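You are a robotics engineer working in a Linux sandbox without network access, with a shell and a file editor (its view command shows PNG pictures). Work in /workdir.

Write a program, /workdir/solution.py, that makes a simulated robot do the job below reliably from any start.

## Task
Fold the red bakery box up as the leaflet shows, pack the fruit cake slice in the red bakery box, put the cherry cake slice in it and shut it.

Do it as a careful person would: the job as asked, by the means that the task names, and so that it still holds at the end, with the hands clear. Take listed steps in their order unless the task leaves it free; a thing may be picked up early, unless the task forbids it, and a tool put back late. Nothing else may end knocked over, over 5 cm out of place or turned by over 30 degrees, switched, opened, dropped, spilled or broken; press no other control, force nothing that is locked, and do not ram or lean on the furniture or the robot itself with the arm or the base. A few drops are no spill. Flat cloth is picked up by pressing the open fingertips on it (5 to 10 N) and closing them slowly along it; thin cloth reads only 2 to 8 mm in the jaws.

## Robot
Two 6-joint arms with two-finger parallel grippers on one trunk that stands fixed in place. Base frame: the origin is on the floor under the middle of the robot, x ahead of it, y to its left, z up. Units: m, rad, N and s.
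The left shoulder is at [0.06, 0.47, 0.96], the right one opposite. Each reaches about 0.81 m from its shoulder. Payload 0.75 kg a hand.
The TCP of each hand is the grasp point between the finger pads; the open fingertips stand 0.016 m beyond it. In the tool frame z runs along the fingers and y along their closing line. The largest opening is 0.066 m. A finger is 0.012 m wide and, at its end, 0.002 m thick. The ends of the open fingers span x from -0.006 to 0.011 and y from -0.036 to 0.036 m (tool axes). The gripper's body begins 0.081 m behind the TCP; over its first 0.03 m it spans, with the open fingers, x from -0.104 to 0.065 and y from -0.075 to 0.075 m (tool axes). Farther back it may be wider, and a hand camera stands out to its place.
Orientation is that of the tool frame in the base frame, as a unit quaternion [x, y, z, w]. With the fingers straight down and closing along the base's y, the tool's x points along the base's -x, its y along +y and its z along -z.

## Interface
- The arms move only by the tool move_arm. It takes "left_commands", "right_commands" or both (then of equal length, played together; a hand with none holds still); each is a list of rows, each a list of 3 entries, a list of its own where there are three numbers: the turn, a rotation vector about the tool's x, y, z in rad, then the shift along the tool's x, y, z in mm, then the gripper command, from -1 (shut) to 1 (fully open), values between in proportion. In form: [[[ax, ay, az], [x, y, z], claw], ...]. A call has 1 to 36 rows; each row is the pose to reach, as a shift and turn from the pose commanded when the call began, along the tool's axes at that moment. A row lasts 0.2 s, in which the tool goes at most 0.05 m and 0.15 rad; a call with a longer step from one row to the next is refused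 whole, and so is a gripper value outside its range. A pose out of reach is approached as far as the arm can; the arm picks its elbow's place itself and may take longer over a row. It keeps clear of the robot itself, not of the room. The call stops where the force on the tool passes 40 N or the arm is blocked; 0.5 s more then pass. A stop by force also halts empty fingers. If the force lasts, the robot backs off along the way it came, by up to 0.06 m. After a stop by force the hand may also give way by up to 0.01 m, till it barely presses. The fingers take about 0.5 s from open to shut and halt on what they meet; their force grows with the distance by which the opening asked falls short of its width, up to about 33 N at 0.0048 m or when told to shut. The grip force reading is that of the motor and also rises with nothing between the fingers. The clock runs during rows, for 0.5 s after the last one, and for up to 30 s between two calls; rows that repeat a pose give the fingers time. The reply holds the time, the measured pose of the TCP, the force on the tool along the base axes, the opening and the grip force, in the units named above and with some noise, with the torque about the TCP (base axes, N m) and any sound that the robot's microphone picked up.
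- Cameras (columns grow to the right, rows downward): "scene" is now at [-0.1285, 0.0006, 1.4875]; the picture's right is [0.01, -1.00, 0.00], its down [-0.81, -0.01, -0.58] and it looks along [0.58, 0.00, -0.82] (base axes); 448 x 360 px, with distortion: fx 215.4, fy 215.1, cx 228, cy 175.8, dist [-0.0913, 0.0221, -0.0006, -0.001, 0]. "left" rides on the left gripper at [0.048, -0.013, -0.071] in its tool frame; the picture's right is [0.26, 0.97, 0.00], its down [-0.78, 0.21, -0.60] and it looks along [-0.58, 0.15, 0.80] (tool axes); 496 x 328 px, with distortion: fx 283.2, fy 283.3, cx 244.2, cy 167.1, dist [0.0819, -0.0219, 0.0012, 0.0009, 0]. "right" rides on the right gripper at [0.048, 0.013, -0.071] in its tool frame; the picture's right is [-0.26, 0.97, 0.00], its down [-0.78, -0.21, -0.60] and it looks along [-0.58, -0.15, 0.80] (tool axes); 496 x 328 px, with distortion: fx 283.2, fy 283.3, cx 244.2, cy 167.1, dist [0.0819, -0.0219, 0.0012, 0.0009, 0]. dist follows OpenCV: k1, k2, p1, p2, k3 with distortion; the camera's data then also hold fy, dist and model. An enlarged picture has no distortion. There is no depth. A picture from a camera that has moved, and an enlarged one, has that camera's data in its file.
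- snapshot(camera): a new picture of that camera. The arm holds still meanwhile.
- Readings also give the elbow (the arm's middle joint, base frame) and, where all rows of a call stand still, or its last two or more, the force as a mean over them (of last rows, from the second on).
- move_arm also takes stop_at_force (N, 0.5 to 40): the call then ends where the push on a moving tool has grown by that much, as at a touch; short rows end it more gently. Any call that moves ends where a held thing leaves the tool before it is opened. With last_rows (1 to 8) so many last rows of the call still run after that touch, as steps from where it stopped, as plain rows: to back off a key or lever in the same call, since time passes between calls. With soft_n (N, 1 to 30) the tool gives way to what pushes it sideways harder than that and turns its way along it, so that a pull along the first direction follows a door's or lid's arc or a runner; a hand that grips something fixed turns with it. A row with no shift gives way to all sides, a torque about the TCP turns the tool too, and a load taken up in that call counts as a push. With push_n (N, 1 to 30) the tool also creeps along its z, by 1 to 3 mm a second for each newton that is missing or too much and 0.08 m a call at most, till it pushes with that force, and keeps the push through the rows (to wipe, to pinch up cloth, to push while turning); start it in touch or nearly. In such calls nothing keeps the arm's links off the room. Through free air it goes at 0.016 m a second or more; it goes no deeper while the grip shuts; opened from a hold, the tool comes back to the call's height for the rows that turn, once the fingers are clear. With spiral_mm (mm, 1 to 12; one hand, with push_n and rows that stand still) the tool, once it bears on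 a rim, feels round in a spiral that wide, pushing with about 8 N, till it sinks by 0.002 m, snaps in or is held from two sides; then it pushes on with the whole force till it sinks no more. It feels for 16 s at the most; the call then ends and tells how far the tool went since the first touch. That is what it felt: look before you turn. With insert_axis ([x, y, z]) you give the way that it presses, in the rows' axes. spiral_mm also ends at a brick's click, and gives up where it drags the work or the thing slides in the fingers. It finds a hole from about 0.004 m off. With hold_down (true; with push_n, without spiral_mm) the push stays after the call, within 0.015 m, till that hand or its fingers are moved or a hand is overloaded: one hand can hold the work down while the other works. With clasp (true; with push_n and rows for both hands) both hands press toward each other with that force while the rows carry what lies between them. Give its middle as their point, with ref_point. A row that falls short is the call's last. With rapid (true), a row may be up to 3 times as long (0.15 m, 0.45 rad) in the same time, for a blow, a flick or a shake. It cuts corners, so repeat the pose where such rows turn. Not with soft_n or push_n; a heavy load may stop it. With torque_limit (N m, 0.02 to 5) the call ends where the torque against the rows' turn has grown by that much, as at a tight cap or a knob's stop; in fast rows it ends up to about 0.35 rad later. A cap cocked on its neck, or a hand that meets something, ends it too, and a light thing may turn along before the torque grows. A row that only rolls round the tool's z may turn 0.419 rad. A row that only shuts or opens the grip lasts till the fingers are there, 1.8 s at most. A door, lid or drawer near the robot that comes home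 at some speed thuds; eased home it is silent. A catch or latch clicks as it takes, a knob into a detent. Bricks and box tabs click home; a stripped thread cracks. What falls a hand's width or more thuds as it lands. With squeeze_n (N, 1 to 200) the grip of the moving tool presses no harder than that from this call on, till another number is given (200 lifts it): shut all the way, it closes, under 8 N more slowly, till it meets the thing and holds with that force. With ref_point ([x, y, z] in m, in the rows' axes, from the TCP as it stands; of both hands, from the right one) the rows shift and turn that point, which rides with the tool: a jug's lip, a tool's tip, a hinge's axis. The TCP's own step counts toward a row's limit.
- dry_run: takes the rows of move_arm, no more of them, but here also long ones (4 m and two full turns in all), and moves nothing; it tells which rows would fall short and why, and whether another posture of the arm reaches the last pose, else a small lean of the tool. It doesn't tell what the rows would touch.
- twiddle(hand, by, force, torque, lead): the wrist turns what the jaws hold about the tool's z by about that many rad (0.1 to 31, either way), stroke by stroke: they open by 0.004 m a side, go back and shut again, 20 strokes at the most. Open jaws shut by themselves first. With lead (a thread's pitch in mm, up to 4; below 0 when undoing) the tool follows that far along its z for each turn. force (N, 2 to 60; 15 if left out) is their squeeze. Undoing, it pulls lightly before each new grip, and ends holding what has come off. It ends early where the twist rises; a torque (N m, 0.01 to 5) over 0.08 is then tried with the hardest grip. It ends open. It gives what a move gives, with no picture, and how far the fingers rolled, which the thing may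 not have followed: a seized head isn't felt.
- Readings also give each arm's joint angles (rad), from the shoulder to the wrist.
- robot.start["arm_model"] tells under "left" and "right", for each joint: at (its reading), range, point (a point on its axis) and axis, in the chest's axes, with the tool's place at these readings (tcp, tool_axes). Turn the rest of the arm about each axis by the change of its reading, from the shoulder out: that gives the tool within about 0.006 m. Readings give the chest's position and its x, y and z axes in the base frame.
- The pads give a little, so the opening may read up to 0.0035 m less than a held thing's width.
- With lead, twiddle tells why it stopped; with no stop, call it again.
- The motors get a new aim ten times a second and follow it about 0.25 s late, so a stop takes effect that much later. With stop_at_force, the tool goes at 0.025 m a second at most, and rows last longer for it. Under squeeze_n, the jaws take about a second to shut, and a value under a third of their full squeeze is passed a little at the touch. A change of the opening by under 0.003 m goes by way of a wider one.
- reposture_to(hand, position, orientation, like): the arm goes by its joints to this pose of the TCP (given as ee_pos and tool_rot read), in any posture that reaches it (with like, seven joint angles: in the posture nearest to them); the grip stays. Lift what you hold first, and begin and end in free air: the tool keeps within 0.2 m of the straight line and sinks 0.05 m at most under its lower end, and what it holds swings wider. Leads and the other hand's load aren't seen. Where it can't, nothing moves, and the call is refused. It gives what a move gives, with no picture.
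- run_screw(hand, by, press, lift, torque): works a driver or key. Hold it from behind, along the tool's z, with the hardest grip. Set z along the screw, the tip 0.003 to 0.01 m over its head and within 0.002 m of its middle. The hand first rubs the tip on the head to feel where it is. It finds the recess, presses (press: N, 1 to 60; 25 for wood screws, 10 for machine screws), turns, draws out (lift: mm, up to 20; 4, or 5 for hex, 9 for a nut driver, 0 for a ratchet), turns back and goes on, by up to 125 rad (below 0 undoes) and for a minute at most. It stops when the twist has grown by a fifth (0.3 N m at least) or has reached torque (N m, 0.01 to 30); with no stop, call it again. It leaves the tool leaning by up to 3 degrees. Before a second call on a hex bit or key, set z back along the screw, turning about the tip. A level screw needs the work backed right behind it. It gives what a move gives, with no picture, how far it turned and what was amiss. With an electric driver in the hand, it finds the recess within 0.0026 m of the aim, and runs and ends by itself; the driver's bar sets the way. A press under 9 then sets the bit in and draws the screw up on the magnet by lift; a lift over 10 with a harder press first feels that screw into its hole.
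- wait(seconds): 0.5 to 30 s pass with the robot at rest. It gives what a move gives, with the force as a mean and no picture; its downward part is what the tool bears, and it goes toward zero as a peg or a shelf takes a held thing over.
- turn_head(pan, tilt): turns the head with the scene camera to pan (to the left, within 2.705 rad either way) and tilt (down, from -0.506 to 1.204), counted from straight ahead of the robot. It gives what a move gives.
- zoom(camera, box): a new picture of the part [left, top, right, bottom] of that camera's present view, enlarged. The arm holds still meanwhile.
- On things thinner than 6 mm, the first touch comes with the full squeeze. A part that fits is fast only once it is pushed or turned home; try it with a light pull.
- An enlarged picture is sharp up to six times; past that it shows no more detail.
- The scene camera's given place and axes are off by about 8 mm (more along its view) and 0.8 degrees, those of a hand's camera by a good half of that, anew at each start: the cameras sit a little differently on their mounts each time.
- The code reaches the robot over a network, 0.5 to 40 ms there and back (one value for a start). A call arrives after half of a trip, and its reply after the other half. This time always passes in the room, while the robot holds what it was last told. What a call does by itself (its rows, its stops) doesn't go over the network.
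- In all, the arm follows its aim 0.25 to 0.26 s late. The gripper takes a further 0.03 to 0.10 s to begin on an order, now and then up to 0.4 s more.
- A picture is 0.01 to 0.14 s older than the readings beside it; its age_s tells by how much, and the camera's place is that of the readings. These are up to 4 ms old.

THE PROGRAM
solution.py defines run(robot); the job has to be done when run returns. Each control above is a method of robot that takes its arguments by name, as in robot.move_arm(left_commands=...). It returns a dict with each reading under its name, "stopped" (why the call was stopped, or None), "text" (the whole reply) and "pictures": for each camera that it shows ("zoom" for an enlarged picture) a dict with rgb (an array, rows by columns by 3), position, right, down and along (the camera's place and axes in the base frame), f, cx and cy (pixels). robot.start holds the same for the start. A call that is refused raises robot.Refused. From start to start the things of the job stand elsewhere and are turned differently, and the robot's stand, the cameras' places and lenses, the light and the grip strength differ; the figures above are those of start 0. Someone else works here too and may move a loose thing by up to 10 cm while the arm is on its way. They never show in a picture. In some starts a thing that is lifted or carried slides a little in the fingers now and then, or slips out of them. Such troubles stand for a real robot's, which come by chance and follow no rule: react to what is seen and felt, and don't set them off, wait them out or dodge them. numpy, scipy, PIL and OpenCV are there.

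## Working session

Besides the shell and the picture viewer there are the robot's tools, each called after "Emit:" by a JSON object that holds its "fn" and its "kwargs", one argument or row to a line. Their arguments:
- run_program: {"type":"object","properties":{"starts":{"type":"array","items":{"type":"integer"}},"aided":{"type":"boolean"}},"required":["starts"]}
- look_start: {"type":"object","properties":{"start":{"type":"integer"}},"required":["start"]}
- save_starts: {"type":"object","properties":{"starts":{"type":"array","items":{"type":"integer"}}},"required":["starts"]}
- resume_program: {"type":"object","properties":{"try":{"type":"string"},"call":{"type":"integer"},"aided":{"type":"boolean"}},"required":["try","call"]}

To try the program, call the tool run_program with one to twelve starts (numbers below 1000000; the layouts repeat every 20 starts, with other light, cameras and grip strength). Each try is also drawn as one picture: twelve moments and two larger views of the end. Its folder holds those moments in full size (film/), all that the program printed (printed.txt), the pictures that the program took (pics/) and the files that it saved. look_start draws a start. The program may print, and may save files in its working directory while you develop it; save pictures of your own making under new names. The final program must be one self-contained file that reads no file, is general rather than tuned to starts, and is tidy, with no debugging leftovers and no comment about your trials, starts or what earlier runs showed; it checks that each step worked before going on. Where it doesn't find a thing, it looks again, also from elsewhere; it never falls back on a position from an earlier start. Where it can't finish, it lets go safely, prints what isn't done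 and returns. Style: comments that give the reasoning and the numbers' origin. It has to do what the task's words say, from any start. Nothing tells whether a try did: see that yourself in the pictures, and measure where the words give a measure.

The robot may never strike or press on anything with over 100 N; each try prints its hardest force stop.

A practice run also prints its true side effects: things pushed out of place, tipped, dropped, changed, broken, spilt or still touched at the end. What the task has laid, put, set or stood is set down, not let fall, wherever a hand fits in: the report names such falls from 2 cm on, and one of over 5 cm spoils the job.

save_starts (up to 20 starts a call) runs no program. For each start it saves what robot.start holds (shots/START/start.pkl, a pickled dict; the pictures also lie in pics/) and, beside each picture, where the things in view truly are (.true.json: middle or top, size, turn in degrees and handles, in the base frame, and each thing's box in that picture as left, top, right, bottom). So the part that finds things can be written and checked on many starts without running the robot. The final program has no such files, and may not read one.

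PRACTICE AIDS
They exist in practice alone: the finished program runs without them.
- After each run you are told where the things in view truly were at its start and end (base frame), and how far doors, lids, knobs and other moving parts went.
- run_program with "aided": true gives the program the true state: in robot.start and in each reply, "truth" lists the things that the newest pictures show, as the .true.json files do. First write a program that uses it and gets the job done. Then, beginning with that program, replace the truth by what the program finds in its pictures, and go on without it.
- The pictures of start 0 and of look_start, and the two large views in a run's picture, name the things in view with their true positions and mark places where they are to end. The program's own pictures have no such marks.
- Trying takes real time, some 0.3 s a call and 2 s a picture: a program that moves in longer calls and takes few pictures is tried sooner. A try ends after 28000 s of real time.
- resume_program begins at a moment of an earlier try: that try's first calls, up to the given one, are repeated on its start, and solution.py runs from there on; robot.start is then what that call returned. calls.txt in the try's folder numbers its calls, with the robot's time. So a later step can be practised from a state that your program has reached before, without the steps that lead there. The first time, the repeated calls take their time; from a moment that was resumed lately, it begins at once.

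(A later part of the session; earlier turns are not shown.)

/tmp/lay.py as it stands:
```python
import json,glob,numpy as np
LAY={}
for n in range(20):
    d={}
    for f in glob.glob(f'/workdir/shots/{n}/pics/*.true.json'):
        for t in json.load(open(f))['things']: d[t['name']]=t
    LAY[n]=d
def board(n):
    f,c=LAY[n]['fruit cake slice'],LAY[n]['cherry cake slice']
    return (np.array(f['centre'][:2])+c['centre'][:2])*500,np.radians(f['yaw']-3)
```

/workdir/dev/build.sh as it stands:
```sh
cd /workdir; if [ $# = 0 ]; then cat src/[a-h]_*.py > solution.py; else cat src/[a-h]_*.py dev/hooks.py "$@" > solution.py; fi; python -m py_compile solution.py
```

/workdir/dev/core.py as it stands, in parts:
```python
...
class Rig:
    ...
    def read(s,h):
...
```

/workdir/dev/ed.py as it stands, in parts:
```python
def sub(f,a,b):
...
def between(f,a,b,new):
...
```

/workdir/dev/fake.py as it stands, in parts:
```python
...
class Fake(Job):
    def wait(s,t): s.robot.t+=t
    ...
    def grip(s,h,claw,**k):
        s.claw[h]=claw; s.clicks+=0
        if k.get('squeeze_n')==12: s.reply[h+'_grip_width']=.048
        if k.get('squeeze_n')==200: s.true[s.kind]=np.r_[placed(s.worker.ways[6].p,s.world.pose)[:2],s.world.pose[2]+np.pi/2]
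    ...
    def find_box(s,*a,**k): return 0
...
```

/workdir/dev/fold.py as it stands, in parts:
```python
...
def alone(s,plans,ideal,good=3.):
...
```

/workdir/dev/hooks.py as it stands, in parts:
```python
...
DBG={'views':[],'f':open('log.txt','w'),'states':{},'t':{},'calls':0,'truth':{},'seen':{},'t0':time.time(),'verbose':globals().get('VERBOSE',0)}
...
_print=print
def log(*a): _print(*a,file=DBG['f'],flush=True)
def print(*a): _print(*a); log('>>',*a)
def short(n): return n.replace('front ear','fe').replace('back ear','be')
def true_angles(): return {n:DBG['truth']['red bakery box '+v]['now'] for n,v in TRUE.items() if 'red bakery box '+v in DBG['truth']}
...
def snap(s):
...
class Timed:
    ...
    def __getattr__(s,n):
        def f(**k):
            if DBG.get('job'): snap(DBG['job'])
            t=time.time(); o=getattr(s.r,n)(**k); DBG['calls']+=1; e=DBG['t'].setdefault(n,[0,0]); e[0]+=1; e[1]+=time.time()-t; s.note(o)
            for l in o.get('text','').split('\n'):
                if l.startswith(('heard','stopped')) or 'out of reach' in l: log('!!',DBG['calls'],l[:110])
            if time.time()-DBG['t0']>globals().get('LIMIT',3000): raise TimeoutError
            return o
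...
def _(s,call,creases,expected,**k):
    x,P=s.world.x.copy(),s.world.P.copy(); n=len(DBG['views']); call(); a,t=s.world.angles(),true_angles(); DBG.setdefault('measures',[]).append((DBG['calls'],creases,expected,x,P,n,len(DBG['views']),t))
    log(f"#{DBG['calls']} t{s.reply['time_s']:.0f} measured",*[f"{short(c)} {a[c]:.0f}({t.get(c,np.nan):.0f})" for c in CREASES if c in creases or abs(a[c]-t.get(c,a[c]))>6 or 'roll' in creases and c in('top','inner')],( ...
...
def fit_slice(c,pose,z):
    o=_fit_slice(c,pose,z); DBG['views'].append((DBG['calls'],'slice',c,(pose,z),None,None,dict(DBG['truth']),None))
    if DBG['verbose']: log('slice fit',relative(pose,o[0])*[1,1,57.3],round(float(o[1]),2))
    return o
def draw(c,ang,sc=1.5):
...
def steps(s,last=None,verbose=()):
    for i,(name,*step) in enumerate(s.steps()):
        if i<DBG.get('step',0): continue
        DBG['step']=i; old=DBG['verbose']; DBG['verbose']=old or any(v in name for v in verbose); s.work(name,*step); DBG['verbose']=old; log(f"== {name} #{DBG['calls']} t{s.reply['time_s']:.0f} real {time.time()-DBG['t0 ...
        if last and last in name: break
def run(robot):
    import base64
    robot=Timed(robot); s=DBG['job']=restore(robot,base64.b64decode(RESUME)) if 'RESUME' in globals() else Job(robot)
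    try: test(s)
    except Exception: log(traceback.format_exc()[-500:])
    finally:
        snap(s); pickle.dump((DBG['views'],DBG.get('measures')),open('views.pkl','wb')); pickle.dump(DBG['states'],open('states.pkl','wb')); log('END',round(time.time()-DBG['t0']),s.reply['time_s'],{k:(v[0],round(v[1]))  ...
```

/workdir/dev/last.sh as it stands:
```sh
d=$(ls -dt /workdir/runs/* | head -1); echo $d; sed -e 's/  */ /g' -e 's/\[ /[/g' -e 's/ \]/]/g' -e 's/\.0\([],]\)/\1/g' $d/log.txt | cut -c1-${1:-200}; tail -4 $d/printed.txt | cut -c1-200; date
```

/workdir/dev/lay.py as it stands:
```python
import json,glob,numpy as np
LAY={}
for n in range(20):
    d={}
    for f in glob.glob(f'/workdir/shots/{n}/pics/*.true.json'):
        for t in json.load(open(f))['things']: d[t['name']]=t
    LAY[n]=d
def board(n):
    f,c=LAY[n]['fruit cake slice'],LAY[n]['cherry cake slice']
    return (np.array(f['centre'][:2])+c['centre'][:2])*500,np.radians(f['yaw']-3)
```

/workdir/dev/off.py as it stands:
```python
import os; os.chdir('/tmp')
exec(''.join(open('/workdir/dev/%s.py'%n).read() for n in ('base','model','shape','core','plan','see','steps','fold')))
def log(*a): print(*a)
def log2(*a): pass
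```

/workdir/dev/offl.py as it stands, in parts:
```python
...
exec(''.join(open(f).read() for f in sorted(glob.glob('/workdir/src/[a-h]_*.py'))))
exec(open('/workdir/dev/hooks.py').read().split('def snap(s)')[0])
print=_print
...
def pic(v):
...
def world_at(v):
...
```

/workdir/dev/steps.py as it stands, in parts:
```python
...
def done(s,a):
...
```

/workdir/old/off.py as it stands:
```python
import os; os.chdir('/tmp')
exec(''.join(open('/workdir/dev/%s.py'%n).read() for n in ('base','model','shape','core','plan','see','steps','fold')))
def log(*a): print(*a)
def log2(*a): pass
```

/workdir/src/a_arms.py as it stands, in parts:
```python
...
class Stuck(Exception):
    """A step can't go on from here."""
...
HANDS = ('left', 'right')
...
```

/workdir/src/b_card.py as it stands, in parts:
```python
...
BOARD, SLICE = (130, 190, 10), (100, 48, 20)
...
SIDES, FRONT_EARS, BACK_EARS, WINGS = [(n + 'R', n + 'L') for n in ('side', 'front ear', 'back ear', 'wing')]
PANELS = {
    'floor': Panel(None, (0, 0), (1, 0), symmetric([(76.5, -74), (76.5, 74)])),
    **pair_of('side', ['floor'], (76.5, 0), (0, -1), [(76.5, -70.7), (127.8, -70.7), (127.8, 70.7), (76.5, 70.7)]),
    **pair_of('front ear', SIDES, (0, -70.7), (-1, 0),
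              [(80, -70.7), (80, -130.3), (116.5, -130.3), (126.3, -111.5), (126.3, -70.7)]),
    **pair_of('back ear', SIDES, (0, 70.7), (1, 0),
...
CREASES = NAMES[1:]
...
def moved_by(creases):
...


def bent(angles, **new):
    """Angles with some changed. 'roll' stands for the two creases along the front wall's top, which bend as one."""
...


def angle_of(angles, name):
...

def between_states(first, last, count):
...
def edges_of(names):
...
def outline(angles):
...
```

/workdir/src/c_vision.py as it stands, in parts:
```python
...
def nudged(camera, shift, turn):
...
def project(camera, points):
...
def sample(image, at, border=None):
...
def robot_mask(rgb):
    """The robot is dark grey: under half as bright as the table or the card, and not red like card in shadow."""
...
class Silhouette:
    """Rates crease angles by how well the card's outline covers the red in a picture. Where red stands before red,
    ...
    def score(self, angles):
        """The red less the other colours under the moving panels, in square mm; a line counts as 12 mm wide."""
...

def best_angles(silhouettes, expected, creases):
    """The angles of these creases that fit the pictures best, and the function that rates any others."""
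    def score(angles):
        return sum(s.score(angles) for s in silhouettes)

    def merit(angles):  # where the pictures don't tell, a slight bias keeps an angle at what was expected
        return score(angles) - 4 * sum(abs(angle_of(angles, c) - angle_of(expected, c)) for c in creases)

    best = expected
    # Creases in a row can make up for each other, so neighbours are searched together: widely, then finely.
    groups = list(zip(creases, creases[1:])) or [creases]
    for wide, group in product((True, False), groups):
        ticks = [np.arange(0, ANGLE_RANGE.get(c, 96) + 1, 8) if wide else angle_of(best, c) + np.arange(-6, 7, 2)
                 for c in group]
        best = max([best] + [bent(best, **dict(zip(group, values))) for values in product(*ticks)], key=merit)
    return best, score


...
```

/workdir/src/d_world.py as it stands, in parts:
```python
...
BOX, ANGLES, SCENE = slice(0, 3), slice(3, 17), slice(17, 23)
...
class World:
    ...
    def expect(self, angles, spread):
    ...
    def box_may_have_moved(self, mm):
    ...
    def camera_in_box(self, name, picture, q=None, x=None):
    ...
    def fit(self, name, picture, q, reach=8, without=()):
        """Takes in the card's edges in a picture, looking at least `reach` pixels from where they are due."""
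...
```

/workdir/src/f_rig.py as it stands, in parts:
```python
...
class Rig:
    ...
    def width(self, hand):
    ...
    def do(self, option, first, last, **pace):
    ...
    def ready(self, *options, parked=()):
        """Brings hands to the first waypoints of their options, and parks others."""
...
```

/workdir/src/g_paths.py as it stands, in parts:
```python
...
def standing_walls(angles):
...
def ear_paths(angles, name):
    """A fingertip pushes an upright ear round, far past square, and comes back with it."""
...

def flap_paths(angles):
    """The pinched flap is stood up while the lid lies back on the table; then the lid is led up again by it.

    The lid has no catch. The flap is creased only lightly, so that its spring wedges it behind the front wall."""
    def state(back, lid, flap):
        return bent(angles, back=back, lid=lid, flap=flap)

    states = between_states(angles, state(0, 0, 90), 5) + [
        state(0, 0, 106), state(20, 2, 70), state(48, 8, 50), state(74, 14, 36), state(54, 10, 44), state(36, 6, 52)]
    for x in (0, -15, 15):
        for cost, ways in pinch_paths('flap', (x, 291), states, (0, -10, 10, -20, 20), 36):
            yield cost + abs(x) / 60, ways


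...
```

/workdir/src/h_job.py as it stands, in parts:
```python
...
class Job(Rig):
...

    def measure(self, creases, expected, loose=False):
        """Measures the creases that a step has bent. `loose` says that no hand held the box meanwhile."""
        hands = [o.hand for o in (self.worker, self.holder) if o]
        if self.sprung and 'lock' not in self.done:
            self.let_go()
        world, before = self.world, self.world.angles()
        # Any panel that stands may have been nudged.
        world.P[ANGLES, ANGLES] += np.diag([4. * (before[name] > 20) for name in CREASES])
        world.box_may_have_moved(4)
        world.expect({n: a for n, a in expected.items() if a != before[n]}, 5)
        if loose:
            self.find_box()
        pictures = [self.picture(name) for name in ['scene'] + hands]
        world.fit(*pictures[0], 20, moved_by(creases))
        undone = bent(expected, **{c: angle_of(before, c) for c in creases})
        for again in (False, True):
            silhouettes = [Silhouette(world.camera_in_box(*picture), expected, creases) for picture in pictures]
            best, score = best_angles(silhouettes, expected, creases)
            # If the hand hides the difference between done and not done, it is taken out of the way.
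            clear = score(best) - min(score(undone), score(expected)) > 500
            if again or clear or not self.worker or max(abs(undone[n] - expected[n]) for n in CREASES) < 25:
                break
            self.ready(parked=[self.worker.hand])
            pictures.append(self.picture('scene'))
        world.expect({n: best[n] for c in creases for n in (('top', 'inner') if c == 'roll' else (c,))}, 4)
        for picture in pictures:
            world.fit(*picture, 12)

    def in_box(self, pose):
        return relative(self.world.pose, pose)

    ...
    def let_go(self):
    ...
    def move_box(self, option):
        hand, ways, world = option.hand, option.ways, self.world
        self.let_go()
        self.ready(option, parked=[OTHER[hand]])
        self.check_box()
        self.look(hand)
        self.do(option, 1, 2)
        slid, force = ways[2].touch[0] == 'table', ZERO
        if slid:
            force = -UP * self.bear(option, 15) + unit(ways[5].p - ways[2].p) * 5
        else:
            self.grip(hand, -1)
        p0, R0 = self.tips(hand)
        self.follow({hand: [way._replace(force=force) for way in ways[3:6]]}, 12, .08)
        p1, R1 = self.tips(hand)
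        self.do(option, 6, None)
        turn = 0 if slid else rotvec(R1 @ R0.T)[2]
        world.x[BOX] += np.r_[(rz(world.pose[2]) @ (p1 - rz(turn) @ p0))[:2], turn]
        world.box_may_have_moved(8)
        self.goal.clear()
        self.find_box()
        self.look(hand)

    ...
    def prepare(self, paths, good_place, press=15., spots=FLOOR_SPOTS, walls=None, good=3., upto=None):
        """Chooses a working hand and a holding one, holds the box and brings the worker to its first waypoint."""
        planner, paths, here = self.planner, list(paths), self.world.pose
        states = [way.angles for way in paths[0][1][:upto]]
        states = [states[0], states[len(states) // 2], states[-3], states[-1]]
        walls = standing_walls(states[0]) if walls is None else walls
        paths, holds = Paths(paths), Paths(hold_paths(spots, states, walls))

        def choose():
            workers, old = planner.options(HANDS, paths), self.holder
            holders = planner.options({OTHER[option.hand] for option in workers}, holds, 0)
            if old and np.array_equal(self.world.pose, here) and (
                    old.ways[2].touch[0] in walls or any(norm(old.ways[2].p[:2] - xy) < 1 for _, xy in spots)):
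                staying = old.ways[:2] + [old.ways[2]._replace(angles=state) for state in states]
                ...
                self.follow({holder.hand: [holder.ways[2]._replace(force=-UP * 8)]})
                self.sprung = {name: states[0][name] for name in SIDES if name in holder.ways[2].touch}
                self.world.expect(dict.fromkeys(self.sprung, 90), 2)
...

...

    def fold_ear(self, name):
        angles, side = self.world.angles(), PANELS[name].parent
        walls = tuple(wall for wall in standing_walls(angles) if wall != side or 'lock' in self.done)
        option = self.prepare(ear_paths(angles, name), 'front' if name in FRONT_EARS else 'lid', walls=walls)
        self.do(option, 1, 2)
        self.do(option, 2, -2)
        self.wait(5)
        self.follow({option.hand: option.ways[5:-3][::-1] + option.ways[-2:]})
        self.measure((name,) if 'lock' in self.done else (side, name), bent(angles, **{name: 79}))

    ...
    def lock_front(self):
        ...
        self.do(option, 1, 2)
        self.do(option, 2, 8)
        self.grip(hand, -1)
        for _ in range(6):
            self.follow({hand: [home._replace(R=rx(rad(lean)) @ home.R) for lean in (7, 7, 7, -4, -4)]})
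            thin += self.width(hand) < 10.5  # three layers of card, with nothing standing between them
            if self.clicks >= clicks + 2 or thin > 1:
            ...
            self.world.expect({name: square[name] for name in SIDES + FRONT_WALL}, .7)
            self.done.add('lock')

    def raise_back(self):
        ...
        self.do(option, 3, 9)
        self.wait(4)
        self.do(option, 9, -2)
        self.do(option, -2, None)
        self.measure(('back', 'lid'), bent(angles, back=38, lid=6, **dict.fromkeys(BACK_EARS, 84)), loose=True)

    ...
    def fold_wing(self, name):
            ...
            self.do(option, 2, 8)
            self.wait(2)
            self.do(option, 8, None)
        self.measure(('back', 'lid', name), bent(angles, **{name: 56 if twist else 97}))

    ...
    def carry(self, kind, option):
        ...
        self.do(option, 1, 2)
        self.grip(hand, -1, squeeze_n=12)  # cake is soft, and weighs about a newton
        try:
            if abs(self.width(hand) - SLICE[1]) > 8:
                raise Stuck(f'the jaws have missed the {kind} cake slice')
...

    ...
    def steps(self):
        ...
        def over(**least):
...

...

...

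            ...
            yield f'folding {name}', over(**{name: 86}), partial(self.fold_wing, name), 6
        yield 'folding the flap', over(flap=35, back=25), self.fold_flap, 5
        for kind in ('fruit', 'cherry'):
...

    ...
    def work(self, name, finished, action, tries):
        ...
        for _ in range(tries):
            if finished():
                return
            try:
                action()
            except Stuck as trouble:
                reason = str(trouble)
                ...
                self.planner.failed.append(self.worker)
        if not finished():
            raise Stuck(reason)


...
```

View /workdir/pics/m.png

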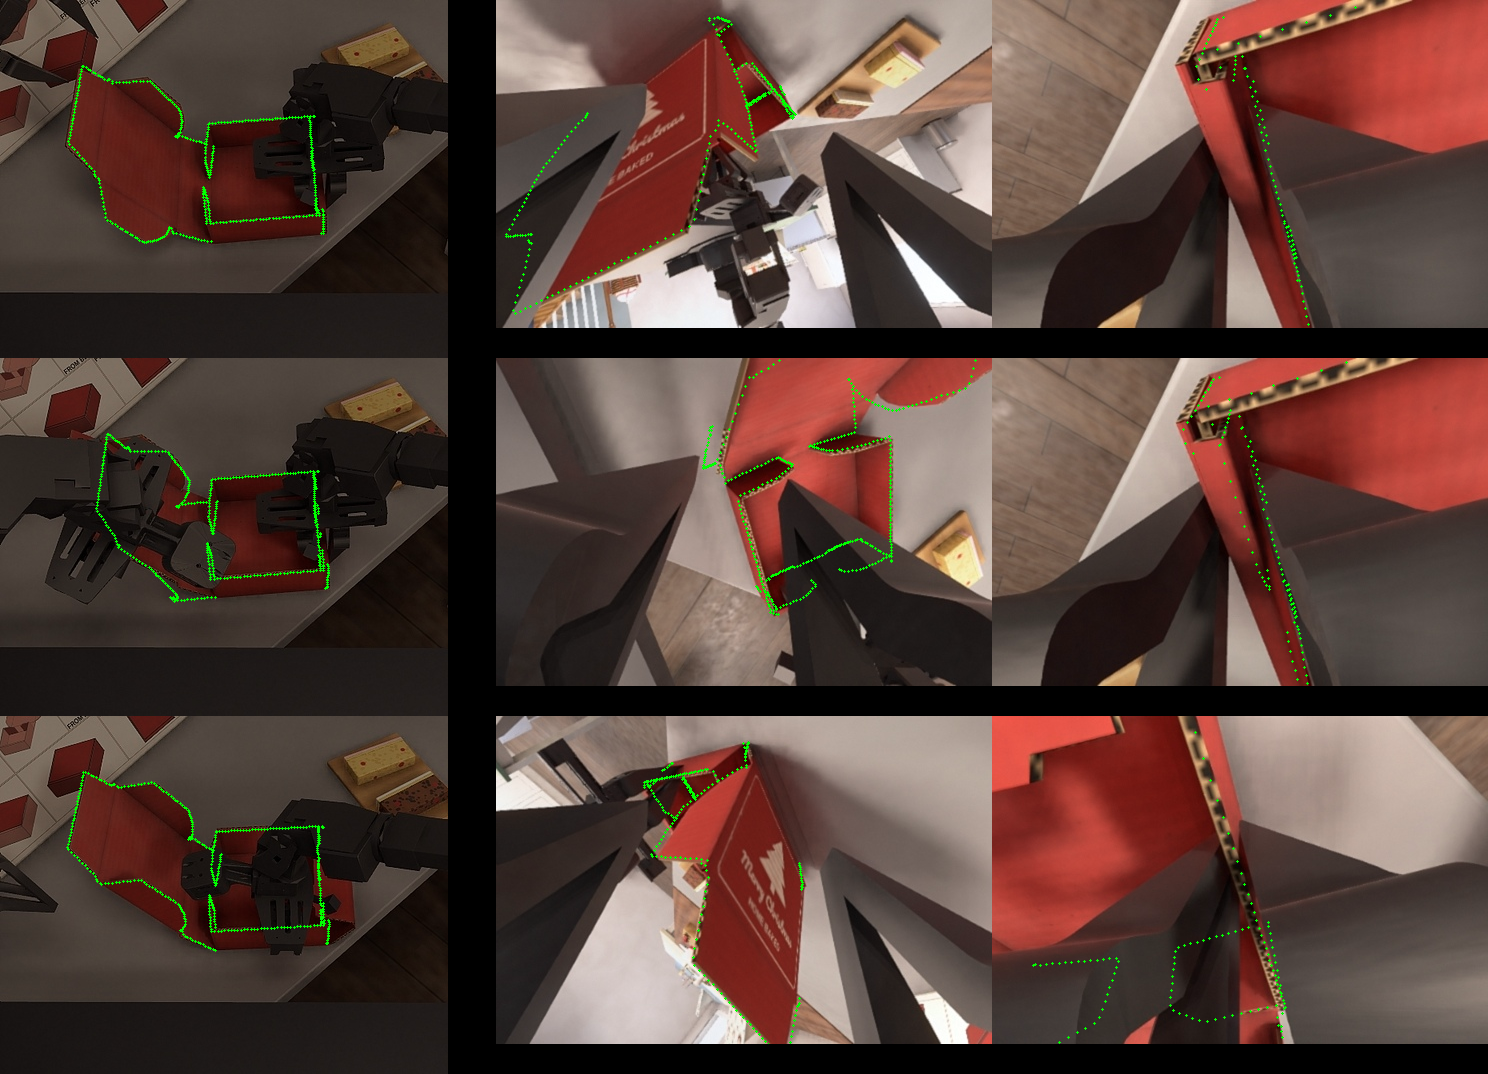

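```bash
cd /workdir; python - <<'E'
exec(open('/workdir/dev/ed.py').read())
between('h','    def measure(self','    def in_box','''    def clear_view(self, panels, states):
        """A scene picture of these panels in any of these states. A hand that hides them is taken away."""
        points = np.vstack([outline(state)[edges_of(panels)] for state in states])
        for option in (self.worker, self.holder, None):
            picture = self.picture('scene')
            at = project(self.world.camera_in_box(*picture), points)
            if sample(robot_mask(picture[1]['rgb']), at[None], 0).mean() < .15:
                break
            if option is not self.worker:
                self.let_go()
            self.ready(parked=[option.hand] if option else HANDS)
        return picture

    def measure(self, creases, expected, loose=False):
        """Measures the creases that a step has bent. `loose` says that no hand held the box meanwhile."""
        if self.sprung:
            self.let_go()
        world, before = self.world, self.world.angles()
        # Any panel that stands may have been nudged.
        world.P[ANGLES, ANGLES] += np.diag([4. * (before[name] > 20) for name in CREASES])
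        world.box_may_have_moved(4)
        world.expect({n: a for n, a in expected.items() if a != before[n]}, 5)
        pictures = [self.picture(self.worker.hand)] if self.worker else []
        pictures.insert(0, self.clear_view(moved_by(creases), (before, expected)))
        if loose:
            self.find_box()
        world.fit(*pictures[0], 20, moved_by(creases))
        best = best_angles([world.camera_in_box(*picture) for picture in pictures], before, expected, creases)
        world.expect({n: best[n] for c in creases for n in (('top', 'inner') if c == 'roll' else (c,))}, 4)
        if 'lock' in self.done:
            best = best_angles([world.camera_in_box(*pictures[0])], best, best, ('front', 'roll'))
            if best['front'] < 68:
                self.done ^= {'lock', 'lock lost'}
                world.expect({name: best[name] for name in ('front', 'top', 'inner')}, 4)
                world.expect(dict.fromkeys(SIDES + FRONT_EARS, 82), 5)
        for picture in pictures:
            world.fit(*picture, 12)

''')
between('c','def best_angles','    best = expected','''def best_angles(cameras, before, expected, creases):
    """The angles of these creases that fit the pictures best."""
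    silhouettes = [Silhouette(camera, expected, creases) for camera in cameras]
    # Where the pictures don't tell, a bias keeps an angle at what was expected; a stronger one if it was left alone.
    bias = {c: 3 if abs(angle_of(before, c) - angle_of(expected, c)) > 3 else 15 for c in creases}

    def merit(angles):
        return (sum(silhouette.score(angles) for silhouette in silhouettes)
                - sum(bias[c] * abs(angle_of(angles, c) - angle_of(expected, c)) for c in creases))

''')
sub('c',"    return best, score\n","    return best\n")
sub('h',"""        walls = standing_walls(states[0]) if walls is None else walls
""","""        if walls is None:  # a pull on a side wall can spring the lock, while jaws on the front wall keep it shut
            walls = ('front',) if 'lock' in self.done else standing_walls(states[0])
        if 'fruit' in self.done:
            spots = ()
""")
between('h',"    def fold_ear","        self.do(option, 1, 2)\n        self.do(option, 2, -2)",'''    def fold_ear(self, name):
        angles, side, locked = self.world.angles(), PANELS[name].parent, 'lock' in self.done
        if locked:
            option = self.prepare(ear_paths(angles, name), 'lid')
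        else:  # a side that isn't held upright gives way first, and then the ear digs into the floor
            option = self.prepare(ear_paths(bent(angles, **{side: 90}), name), 'front', spots=(), walls=(side,))
''')
sub('h',"self.measure((name,) if 'lock' in self.done else (side, name),","self.measure((name,) if locked else (side, name),")
sub('h',"self.sprung = {name: states[0][name] for name in SIDES if name in holder.ways[2].touch}","self.sprung = {name: self.world.angles()[name] for name in SIDES if name in holder.ways[2].touch}")
sub('h',"            self.done.add('lock')\n","            self.done = self.done - {'lock lost'} | {'lock'}\n")
sub('h',"""            if finished():
                return
            try:
                action()
""","""            if finished() and 'lock lost' not in self.done:
                return
            try:
                (self.lock_front if 'lock lost' in self.done else action)()
""")
sub('h',"        if not finished():\n            raise Stuck(reason)","        if not finished() or 'lock lost' in self.done:\n            raise Stuck(reason)")
between('g','def flap_paths','    for x in (0, -15, 15):','''def flap_paths(angles):
    """The pinched flap is stood up while the lid leans back.

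    The lid has no catch. The flap is creased only lightly, so that its spring wedges it behind the front wall."""
    bend, rest = bent(angles, back=18, lid=6, flap=106), bent(angles, back=30, lid=10, flap=52)
    states = between_states(angles, bend, 6) + between_states(bend, rest, 3)[1:]
''')
sub('h',"""        self.do(option, 2, 8)
        self.do(option, 8, 11)
        self.wait(3)
        self.do(option, 11, None)
""","""        self.do(option, 2, 8)
        self.wait(2)
        self.do(option, 8, None)
""")
sub('h',"over(flap=35, back=25)","over(flap=35)")
sub('h',"            self.wait(2)\n            self.do(option, 8, None)\n        self.measure(('back', 'lid', name)","            self.wait(4)\n            self.do(option, 8, None)\n        self.measure(('back', 'lid', name)")
sub('h',"self.grip(hand, -1, squeeze_n=12)  # cake is soft, and weighs about a newton","self.grip(hand, -1, squeeze_n=4)  # a slice weighs about a newton, and gives by a millimetre for each")
sub('h',"if abs(self.width(hand) - SLICE[1]) > 8:","if not -12 < self.width(hand) - SLICE[1] < 6:")
sub('dev/hooks.py',"            if DBG.get('job'): snap(DBG['job'])\n","")
sub('dev/hooks.py',"    for i,(name,*step) in enumerate(s.steps()):\n","""    for i,(name,fin,act,tries) in enumerate(s.steps()):
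        def action(): snap(s); act()
        step=(fin,action,tries)
""")
sub('dev/hooks.py',"call(); a,t=s.world.angles(),true_angles(); DBG.setdefault('measures',[]).append((DBG['calls'],creases,expected,x,P,n,len(DBG['views']),t))","b=s.world.angles(); call(); a,t=s.world.angles(),true_angles(); DBG.setdefault('measures',[]).append((DBG['calls'],creases,expected,b,None,n,len(DBG['views']),t))")
sub('dev/hooks.py',"    if DBG['verbose']: log('slice fit'","    if DBG['verbose']>1: log('slice fit'")
sub('dev/hooks.py',"def print(*a): _print(*a); log('>>',*a)","def print(*a): _print(*[str(x)[:90] for x in a]); log('>>',*a)")
sub('dev/hooks.py',"except Exception: log(traceback.format_exc()[-500:])","except Stuck as e: log('STUCK',e)\n    except Exception: log(traceback.format_exc()[-500:])")
E
cat > dev/meas.py <<'E'
exec(open('/workdir/dev/offl.py').read())
def redo(V,m,creases=None,show=None):
    call,cr,expected,before,P,n0,n1,t=m; cr=creases or cr; vs=[v for v in V[n0:n1] if v[1]!='slice']; k=-2 if vs[-1][1]!='scene' else -1; w=world_at(vs[k-1]); vs=vs[k:]; t0=time.time()
    w.fit(*pic(vs[0]),20,moved_by(cr)); C=[w.camera_in_box(*pic(v)) for v in vs]; best=best_angles(C,before,expected,cr); T={**expected,**t}; S=[Silhouette(c,expected,cr) for c in C]
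    print(call,*[f"{short(c)} e{angle_of(expected,c):.0f} b{angle_of(best,c):.0f}({angle_of(T,c):.0f})" for c in cr],'score exp/best/true',*[[round(s.score(a)) for s in S] for a in (expected,best,bent(best,**{c:angle_of(T,c) for c in cr}))],f'{time.time()-t0:.1f}s')
    if show is not None: show+=[draw(c,best,1) for c in C]
E
cat > dev/e1.py <<'E'
LIMIT=2500
def test(s): steps(s,verbose=('flap','shutting'))
E
sh dev/build.sh dev/e1.py; export OMP_NUM_THREADS=1; (timeout 550 python dev/fake.py 0 2 4 6 8 10 12 14 16 18 > /tmp/f0.txt 2>&1 &) ; timeout 550 python dev/fake.py 1 3 5 7 9 11 13 15 17 19 > /tmp/f1.txt 2>&1; sleep 20; cat /tmp/f0.txt /tmp/f1.txt | sed 's/+[lr]-0\.[0-9]//g'
```

```text
0 l1.3+r0.9 >(409,130,28) r2.2+l0.5 >(370,109,4) r1.0+l1.1 r1.3+l0.9 r1.7 r2.1+l0.3 l0.8+r0.7 l1.4 l0.9 l0.5+r3.2 l0.7 l1.7 l0.3 l1.6 l0.4 >(359,30,-2) r1.8 STUCK packing the fruit cake slice: the jaws have missed the fruit cake slice | 24 319
2 >(330,200,58) l1.0+r1.6 >(340,199,40) r3.6+l0.5 >(320,190,4) r1.7+l0.5 >(339,209,16) r1.5+l2.8 >(320,170,-2) r1.3+l0.8 >(350,130,4) r1.9+l0.8 l0.7+r1.0 l1.8 l1.0 l0.6+r3.0 >(350,100,-2) l1.4+r0.4 l2.4 l0.6 l1.5 l0.4 l2.7 STUCK packing the fruit cake slice: the jaws have missed the fruit cake slice | 91 383
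4 l1.4+r1.1 >(370,119,22) l1.3+r1.3 >(380,100,4) r1.0+l1.1 r1.3+l0.9 r1.5 r2.1+l0.3 l0.8+r0.7 l1.4 l0.9 l0.5+r3.0 l-0.5 l1.7 l0.4 l1.6 l0.4 >(360,30,-2) r1.7 STUCK packing the fruit cake slice: the jaws have missed the fruit cake slice | 31 316
6 >(380,150,29) l0.9+r1.3 r2.3+l0.5 >(339,139,4) r1.3+l0.5 >(369,110,-2) r1.3+l0.9 r1.8 r2.1+l0.3 l0.7+r0.8 l1.4 l0.8 l0.5+r3.2 >(369,80,-2) l1.4+r0.3 l1.6 l0.8 l1.5 l0.4 r2.4 STUCK packing the fruit cake slice: the jaws have missed the fruit cake slice | 32 340
8 l1.3+r0.7 >(380,140,22) r2.2+l0.5 >(360,130,4) r1.3+l0.5 r1.5+l0.6 r1.7 r2.0+l0.8 l0.8+r1.1 l1.4 l0.9 l0.5+r3.0 l1.6 l1.7 l0.3 l1.6 l0.4 >(360,30,-2) r2.0 STUCK packing the fruit cake slice: the jaws have missed the fruit cake slice | 20 315
10 >(430,79,3) r1.8+l0.8 >(369,119,22) l1.3+r1.3 >(380,100,4) r1.0+l1.1 r1.3+l0.9 r1.4 r2.1+l0.3 l0.8+r0.7 l1.4 l0.9 l0.5+r3.0 l-0.5 l1.7 l0.4 l1.6 l0.4 >(360,30,-2) r1.7 STUCK packing the fruit cake slice: the jaws have missed the fruit cake slice | 33 327
12 >(400,139,39) l0.9+r1.1 r2.2+l0.6 >(370,120,-2) r0.9+l1.1 r1.3+l0.9 r1.5 r2.1+l0.3 l0.7+r1.0 l1.3 l0.8 l0.5+r2.9 >(349,80,4) l1.2+r0.2 l1.7 l0.1 l1.6 l0.4 r2.6 STUCK packing the fruit cake slice: the jaws have missed the fruit cake slice | 31 330
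14 >(400,129,67) l0.9+r1.1 r1.9+l0.5 >(379,100,4) r1.0+l1.1 r1.3+l0.9 r1.8 r2.1+l0.3 l0.8+r0.7 l1.4 l0.9 l0.5+r3.0 >(369,80,-2) l1.6+r0.3 l1.6 l0.8 l1.5 l0.4 >(359,30,-2) r2.0 STUCK packing the fruit cake slice: the jaws have missed the fruit cake slice | 35 325
16 >(400,119,64) l1.0+r1.1 r2.2+l0.7 >(380,100,4) r0.9+l1.1 r1.3+l0.9 r1.6 r2.1+l0.3 l0.8+r0.7 l1.4 l0.9 l0.5+r3.0 l1.7 l1.7 l0.4 l1.6 l0.4 >(370,20,4) r2.8 STUCK packing the fruit cake slice: the jaws have missed the fruit cake slice | 38 316
1 >(359,180,59) l1.0+r1.3 r3.2+l0.7 >(340,160,-2) r1.0+l0.8 >(350,169,4) r1.8+l0.5 r2.2+l0.5 >(369,110,4) r2.1+l0.3 l0.8+r0.7 l1.4 l0.9 l0.5+r3.2 l2.0 l1.7 l0.3 l1.6 l0.4 >(340,59,-2) r1.4 STUCK packing the fruit cake slice: the jaws have missed the fruit cake slice | 39 345
3 >(359,169,56) l1.0+r1.1 r2.8+l0.6 >(330,140,-2) r0.9+l1.1 >(350,100,-2) r1.8+l0.6 r2.2 r1.5+l0.8 l0.8+r0.6 l1.4 l0.8 l0.5+r3.0 l0.4 l2.4 l0.6 l1.5 l0.4 >(359,29,-2) r1.8 STUCK packing the fruit cake slice: the jaws have missed the fruit cake slice | 33 331
5 l1.3+r0.8 >(380,150,22) r2.5+l0.5 >(370,109,4) r1.0+l1.1 r1.3+l0.9 r1.2 r2.1+l0.3 l0.7+r0.7 l1.4 l0.9 l0.5+r3.2 l1.0 l1.7 l0.3 l1.6 l0.4 >(360,30,-2) r2.4 STUCK packing the fruit cake slice: the jaws have missed the fruit cake slice | 30 325
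7 l0.6+r2.1 >(379,130,28) r1.9+l0.6 >(380,120,4) r1.3+l0.5 r1.3+l0.9 r1.5 r2.0+l0.3 l0.8+r1.1 l1.4 l0.9 l0.5+r2.9 >(369,80,-2) l1.7+r0.3 l1.6 l0.8 l1.5 l0.4 >(360,30,-2) r1.6 STUCK packing the fruit cake slice: the jaws have missed the fruit cake slice | 30 337
9 r3.3+l0.5 >(360,119,28) l1.3+r1.1 >(370,100,-2) r0.9+l1.1 r1.3+l0.9 r1.5 r1.5+l0.8 l0.8+r0.7 l1.4 l0.8 l0.5+r3.0 l1.4 l2.4 l0.9 l1.5 l0.4 >(359,30,-2) r1.4 STUCK packing the fruit cake slice: the jaws have missed the fruit cake slice | 36 321
11 l1.3+r0.7 r2.2+l1.1 >(350,130,-2) r0.9+l1.1 r1.8+l0.6 r1.4 r2.1+l0.8 l0.7+r1.0 l1.3 l0.8 l0.5+r3.5 l1.6 l2.4 l0.9 l1.5 l0.4 >(349,30,-2) r1.2 STUCK packing the fruit cake slice: the jaws have missed the fruit cake slice | 31 307
13 >(370,140,63) l1.0+r1.1 r2.5+l0.6 >(360,120,4) r0.9+l1.1 r1.4+l0.6 r1.4 r1.9+l0.8 l0.8+r0.9 l1.5 l0.9 l0.5+r3.2 >(369,80,-2) l1.4+r0.3 l1.6 l0.8 l1.5 l0.4 >(360,29,-2) r1.5 STUCK packing the fruit cake slice: the jaws have missed the fruit cake slice | 22 333
15 >(389,109,17) r1.9+l0.8 l1.7+r1.5 r2.2+l0.6 r1.2+l0.9 r2.7+l0.2 r2.0 l0.7+r1.1 l1.2 l1.7 l0.7+r3.0 l1.7 l1.7 l-0.1 l2.0 l0.4 >(360,30,-2) r1.6 STUCK packing the fruit cake slice: the jaws have missed the fruit cake slice | 30 311
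17 r1.2+l1.6 >(369,119,22) l1.3+r1.3 >(380,100,4) r1.0+l1.1 r1.5+l0.5 r2.4 r2.1+l0.3 l0.8+r0.6 l1.3 l0.9 l0.5+r3.0 l-0.5 l1.7 l0.4 l1.6 l0.4 >(360,30,-2) r1.7 STUCK packing the fruit cake slice: the jaws have missed the fruit cake slice | 31 322
19 l1.5+r1.7 >(370,119,22) l1.4+r1.3 >(379,99,4) r0.9+l1.1 r1.3+l0.9 r1.4 r2.1+l0.3 l0.8+r0.6 l1.4 l0.9 l0.6+r3.0 l-0.5 l1.7 l0.4 l1.6 l0.4 >(370,30,-2) r1.7 STUCK packing the fruit cake slice: the jaws have missed the fruit cake slice | 36 320
```

```bash
cd /workdir; sed -i "s/k.get('squeeze_n')==12/k.get('squeeze_n',200)<100/" dev/fake.py
```

```text
(no output)
```

Emit:
{"fn": "run_program", "kwargs": {
  "starts": [4],
  "aided": true
}}

```text
start 4: the program ran to its end; ended at 735 s after 520 calls; force stops 4, the hardest at 40 N; side effects: none; picture: runs/070_start4/film.png
truly, at the start (base frame, m): red bakery box middle [0.422, -0.005, 0.741], turned -5.0 degrees; fruit cake slice middle [0.386, -0.314, 0.76], turned -114.0 degrees; red bakery box inside top [0.422, -0.003, 0.743], turned -5.0 degrees; cherry cake slice middle [0.466, -0.356, 0.76], turned -121.0 degrees; serving board middle [0.426, -0.335, 0.745], turned -117.0 degrees; red bakery box left back ear middle [0.329, 0.103, 0.741], turned to 0.0 degrees (shut 90.0, open 0.0); red bakery box left side middle [0.32, 0.004, 0.741], turned to -0.0 degrees (shut 90.0, open 0.0); red bakery box inner wall middle [0.408, -0.161, 0.741], turned to 0.0 degrees (shut 90.0, open 0.0); red bakery box back wall middle [0.431, 0.094, 0.741], turned to -0.0 degrees (shut 90.0, open 0.0); red bakery box wall top middle [0.411, -0.133, 0.741], turned to -0.0 degrees (shut 90.0, open 0.0); red bakery box left lid wing middle [0.349,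 0.2, 0.741], turned to 0.0 degrees (shut 90.0, open 0.0); red bakery box left front ear middle [0.312, -0.096, 0.741], turned to -0.0 degrees (shut 90.0, open 0.0); red bakery box front wall middle [0.413, -0.104, 0.741], turned to -0.0 degrees (shut 90.0, open 0.0); red bakery box lid middle [0.439, 0.189, 0.741], turned to 0.0 degrees (shut 90.0, open 0.0); red bakery box right front ear middle [0.515, -0.114, 0.741], turned to -0.0 degrees (shut 90.0, open 0.0); red bakery box right back ear middle [0.533, 0.085, 0.741], turned to 0.0 degrees (shut 90.0, open 0.0)
truly, at the end (base frame, m): red bakery box middle [0.38, 0.13, 0.741], turned -2.0 degrees; fruit cake slice middle [0.386, -0.314, 0.76], turned -114.0 degrees; red bakery box inside top [0.38, 0.132, 0.743], turned -2.0 degrees; cherry cake slice middle [0.466, -0.356, 0.76], turned -121.0 degrees; red bakery box lid flap middle [0.39, 0.414, 0.742], turned to 0.4 degrees (shut 90.0, open 0.0); red bakery box lid middle [0.387, 0.324, 0.741], turned to -0.0 degrees (shut 90.0, open 0.0); serving board middle [0.426, -0.335, 0.745], turned -117.0 degrees; red bakery box left lid wing middle [0.296, 0.33, 0.742], turned to 0.1 degrees (shut 90.0, open 0.0); red bakery box left back ear middle [0.302, 0.232, 0.767], turned to -0.4 degrees (shut 90.0, open 0.0); red bakery box right lid wing middle [0.478, 0.324, 0.742], turned to 0.1 degrees (shut 90.0, open 0.0); red bakery box right back ear middle [0.465, 0.226, 0.766], turned to -1.0 degrees (shut 90.0, open 0.0); red bakery box back wall middle [0.384, 0.23, 0.741], turned to 0.0 degrees (shut 90.0, open 0.0); red bakery box left side middle [0.299, 0.133, 0.767], turned to 80.2 degrees (shut 90.0, open 0.0); red bakery box right side middle [0.461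, 0.127, 0.767], turned to 79.1 degrees (shut 90.0, open 0.0)
truly, parts that move: red bakery box left back ear turns from 90 (shut) to 0 (open) degrees: 0 at the start, -5.4 to 0.1 on the way, -0.4 at the end; red bakery box left side turns from 90 (shut) to 0 (open) degrees: -0 at the start, -0 to 137.3 on the way, 80.2 at the end; red bakery box inner wall turns from 90 (shut) to 0 (open) degrees: 0 at the start, -0.4 to 123.5 on the way, 67.3 at the end; red bakery box back wall turns from 90 (shut) to 0 (open) degrees: -0 at the start, -1.3 to 0.4 on the way, 0 at the end; red bakery box wall top turns from 90 (shut) to 0 (open) degrees: -0 at the start, -0.5 to 60.2 on the way, 31.5 at the end; red bakery box left lid wing turns from 90 (shut) to 0 (open) degrees: 0 at the start, 0 to 0.1 on the way, 0.1 at the end; red bakery box left front ear turns from 90 (shut) to 0 (open) degrees: -0 at the start, -5.5 to 138.2 on the way, 80.5 at the end; red bakery box front wall turns from 90 (shut) to 0 (open) degrees: -0 at the start, -0 to 95.6 on the way, 53.9 at the end
locking the front wall: stopped in row 1 (right hand): the force on the tool passed its li
locking the front wall: stopped in row 1 (right hand): the force on the tool passed its li
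locking the front wall: stopped in row 1 (right hand): the force on the tool passed its li
locking the front wall: stopped in row 7 (right hand): the force on the tool passed its li
```

```bash
cd /workdir; sh dev/last.sh 170 | grep -v '^== '
```

```text
/workdir/runs/070_start4
#12 plan l1.4/g32/az0t8[-107,0,3] r1.1/g50/az90t24[55,0,5] 1s
#28 t26 measured sideL -0(-0) [424. -0. -4.] <r 426 -2 z1 -5 t0> <f 386 -314 z20 -114 t0> <c 466 -356 z20 -121 t0>
#28 plan l1.8/g35/az0t8[-107,0,3] r-0.9/g50/az90t24[55,0,5] 0s
#42 t47 measured sideL -0(0) [426. 0. -4.] 
#42 plan l1.6/g36/az0t8[-107,-18,3] r-0.9/g48/az90t24[55,0,5] 0s
#52 t58 measured sideL 0(0) [427. -0. -4.] 
#52 plan l2.1/g38/az-45t11[-107,0,4] r-0.9/g50/az90t24[55,0,5] 1s
#62 t67 measured sideL -0(0) [428. -0. -4.] <r 429 -2 z1 -5 t0>
#62 plan l2.1/g39/az0t8[-107,0,3] r-0.9/g18/az90t24[55,0,5] 1s
#72 t75 measured sideL 1(1) [429. -1. -4.] 
#72 plan l1.9/g38/az0t8[-107,-18,3] r-0.9/g47/az90t24[55,0,5] 1s
#86 t97 measured sideL 80(80) [432. -2. -3.] sideL=80 <r 432 -5 z1 -3 t0>
#96 moved l0.4/g33/az0t0[-76,-12,27] [390. 100. 22.] [391. 101. 22.] <r 393 99 z2 21 t0>
#86 plan l2.1/g52/az-135t11[107,18,4] r1.1/g20/az30t12[-30,-30,4] 32s
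#116 t148 measured sideR -0(-0) [392. 103. 22.] 
#116 plan l1.8/g51/az180t8[107,18,3] r1.5/g13/az60t24[-30,-30,5] 14s
#136 t186 measured sideR -0(0) [393. 110. 23.] <r 395 108 z1 23 t0>
#136 plan l1.6/g60/az180t8[107,0,3] r1.8/g10/az30t24[-30,0,5] 14s
#154 t216 measured sideR -1(0) [394. 113. 24.] <r 396 112 z1 23 t0>
#154 plan l1.8/g52/az180t8[107,18,3] r0.1/g10/az30t24[-30,0,5] 1s
#166 t230 measured sideR -1(0) [394. 114. 24.] 
#166 plan l1.9/g60/az180t8[107,0,3] r0.2/g10/az30t24[-30,0,5] 1s
#178 t243 measured sideR -1(0) [394. 115. 24.] 
#178 plan l2.0/g53/az-135t11[107,0,4] r0.1/g10/az30t24[-30,0,5] 1s
#190 t257 measured sideR -1(0) [394. 115. 24.] 
#190 plan l2.0/g60/az180t8[107,0,3] r0.1/g10/az30t24[-30,0,5] 1s
#202 t273 measured sideR -1(0) [394. 115. 25.] 
#202 plan l2.1/g60/az180t8[107,0,3] r0.1/g10/az30t24[-30,0,5] 1s
#214 t287 measured sideR -1(0) [393. 115. 25.] 
#214 plan l2.2/g52/az180t8[107,18,3] r0.2/g10/az30t24[-30,0,5] 2s
#226 t301 measured sideR -1(0) [393. 116. 25.] <r 395 115 z1 24 t0>
#226 plan l2.4/g53/az-135t11[107,0,4] r0.2/g10/az30t24[-30,0,5] 2s
#238 t315 measured sideR -1(0) [393. 116. 25.] 
#238 plan l2.3/g60/az180t8[107,0,3] r0.1/g10/az30t24[-30,0,5] 2s
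#251 t333 measured sideR 1(2) [392. 116. 26.] 
#251 plan l2.3/g60/az180t8[107,0,3] r0.1/g10/az30t24[-30,0,5] 1s
#263 t353 measured sideR 78(79) [392. 116. 26.] sideR=79
#274 moved l0.4/g33/az0t0[-76,-12,27] [380. 100. 4.] [382. 102. 5.] <r 384 101 z2 4 t0>
#263 plan r1.0/g25/az60t22[91,-109,33] l1.2/g17/az-90t20[76,25,27] 20s
#291 t395 measured sideR 79(79) feR 82(81) [383. 98. 5.] feR=81 <r 385 98 z2 5 t0>
#291 plan r1.4/g25/az120t37[-97,-109,33] l0.6/g26/az0t0[-76,25,27] 2s
#306 t419 measured sideL 79(80) feL 80(80) [382. 98. 5.] feL=80
#306 plan r1.3/g32/az90t8[-18,-160,3] l0.9/g15/az-120t12[0,55,4] 1s
#325 t451 measured front -0(1) top 1(-0) inner 1(-0) [383. 98. 4.] 
#325 plan r1.5/g26/az90t8[-18,-160,3] l-0.8/g15/az-120t12[0,55,4] 0s
#339 t475 measured front -1(0) top 1(-0) inner 2(-0) [383. 97. 5.] 
#339 plan r1.6/g32/az90t8[-18,-160,3] l-0.8/g15/az-120t12[0,55,4] 0s
#353 t505 measured front -0(0) top 1(-0) inner 1(0) [383. 97. 4.] 
#353 plan r1.8/g33/az45t11[-18,-160,4] l-0.8/g15/az-120t12[0,55,4] 0s
#365 t526 measured front 1(1) top 0(-0) inner 0(-0) [383. 97. 4.] 
#365 plan r1.9/g27/az90t8[-18,-160,3] l-0.8/g15/az-120t12[0,55,4] 0s
#380 t550 measured front -0(0) top 1(0) inner 1(0) [383. 97. 4.] 
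#380 plan r1.7/g31/az90t8[-42,-163,3] l-0.8/g15/az-120t12[0,55,4] 0s
#394 t575 measured front -0(0) top 1(-0) inner 1(0) [383. 97. 4.] 
#394 plan r2.0/g32/az90t8[-18,-160,3] l-0.8/g15/az-120t12[0,55,4] 0s
#408 t604 measured front 52(54) top 21(28) inner 21(12) [383. 97. 4.] front=54 top=28 inner=12
#408 plan r1.9/g21/az63t22[-35,-80,83] l0.3/g28/az0t0[76,12,27] 0s
!! 420 stopped in row 1 (right hand): the force on the tool passed its limit at 40 N (the readings are from after the
>> locking the front wall: stopped in row 1 (right hand): the force on the tool passed its limit at 40 N (the readings are from after the stop); the commanded pose is now
#427 t634 measured sideR 79(79) top 21(28) inner 20(67) [377. 110. 2.] inner=67 <r 379 110 z1 1 t0>
#428 t634 measured sideL 80(80) top 21(28) inner 20(67) [377. 110. 2.] 
#429 t634 measured feR 55(81) top 22(28) inner 20(67) [377. 110. 2.] 
#430 t634 measured feR 52(81) feL 78(80) top 22(28) inner 20(67) [377. 110. 2.] 
#431 t634 measured feR 52(81) front 51(54) top 19(28) inner 19(67) [377. 110. 2.] 
#432 plan r2.0/g20/az63t22[-35,-83,85] l0.3/g31/az0t0[76,12,27] 0s
#452 t664 measured sideL 88(80) feR 90(81) feL 90(80) front 50(53) top 49(28) inner 49(67) [373. 107. 3.] <r 376 107 z1 2 t0>
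#452 plan r1.7/g19/az63t22[-35,-62,42] l0.8/g20/az-90t10[76,25,27] 0s
!! 463 stopped in row 1 (right hand): the force on the tool passed its limit at 40 N (the readings are from after the
>> locking the front wall: stopped in row 1 (right hand): the force on the tool passed its limit at 40 N (the readings are from after the stop); the commanded pose is now
#470 t686 measured sideR 79(79) sideL 87(80) feR 90(81) feL 90(80) top 49(28) inner 49(67) [374. 111. 2.] <r 377 111 z1 2 t0>
#471 t686 measured sideL 81(80) feR 90(81) feL 90(80) top 49(28) inner 49(67) [375. 111. 2.] 
#472 t686 measured feR 90(81) feL 90(80) top 49(28) inner 49(67) [375. 111. 2.] 
#473 t686 measured feR 90(81) feL 90(80) top 49(28) inner 49(67) [375. 111. 2.] 
#474 t686 measured feR 90(81) feL 90(80) front 51(54) top 49(28) inner 49(67) [375. 111. 2.] 
#475 plan r1.9/g18/az63t22[-35,-62,43] l0.3/g33/az0t0[76,12,27] 0s
!! 486 stopped in row 1 (right hand): the force on the tool passed its limit at 40 N (the readings are from after the
>> locking the front wall: stopped in row 1 (right hand): the force on the tool passed its limit at 40 N (the readings are from after the stop); the commanded pose is now
#493 t711 measured sideR 79(79) feL 90(80) top 50(31) inner 50(67) [376. 123. -0.] top=31 <r 379 123 z1 -1 t0>
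#494 t711 measured sideL 80(80) feL 90(80) top 51(31) inner 50(67) [376. 123. 0.] 
#495 t711 measured feR 87(81) feL 90(80) top 51(31) inner 50(67) [376. 123. 0.] 
#496 t711 measured feL 90(80) top 51(31) inner 50(67) [376. 123. 0.] 
#497 t711 measured feL 90(80) front 51(54) top 51(31) inner 50(67) [376. 123. 0.] 
#498 plan r2.2/g19/az63t22[-35,-62,41] l0.3/g33/az0t0[76,12,27] 0s
!! 508 stopped in row 7 (right hand): the force on the tool passed its limit at 40 N (the readings are from after the
>> locking the front wall: stopped in row 7 (right hand): the force on the tool passed its limit at 40 N (the readings are from after the stop); the commanded pose is now
#515 t733 measured sideR 79(79) feL 90(80) top 51(32) inner 50(67) [378. 130. -1.] <r 380 130 z1 -2 t0>
#516 t733 measured sideL 80(80) feL 90(80) top 51(32) inner 50(67) [378. 130. -1.] 
#517 t733 measured feR 85(81) feL 90(80) top 52(32) inner 50(67) [378. 130. -1.] 
#518 t733 measured feL 90(80) top 52(32) inner 50(67) [378. 130. -1.] 
#519 t733 measured feL 90(80) front 51(54) top 51(32) inner 51(67) [378. 130. -1.] 
STUCK stopped in row 7 (right hand): the force on the tool passed its limit at 40 N (the readings are from after the stop); the commanded pose is now the measured one
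END 926 733.3 {'move_arm': (283, 612), 'snapshot': (122, 70), 'zoom': (95, 50), 'wait': (12, 74), 'reposture_to': (8, 9)} 
locking the front wall: stopped in row 1 (right hand): the force on the tool passed its li
locking the front wall: stopped in row 1 (right hand): the force on the tool passed its li
locking the front wall: stopped in row 1 (right hand): the force on the tool passed its li
locking the front wall: stopped in row 7 (right hand): the force on the tool passed its li
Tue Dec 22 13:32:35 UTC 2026
```

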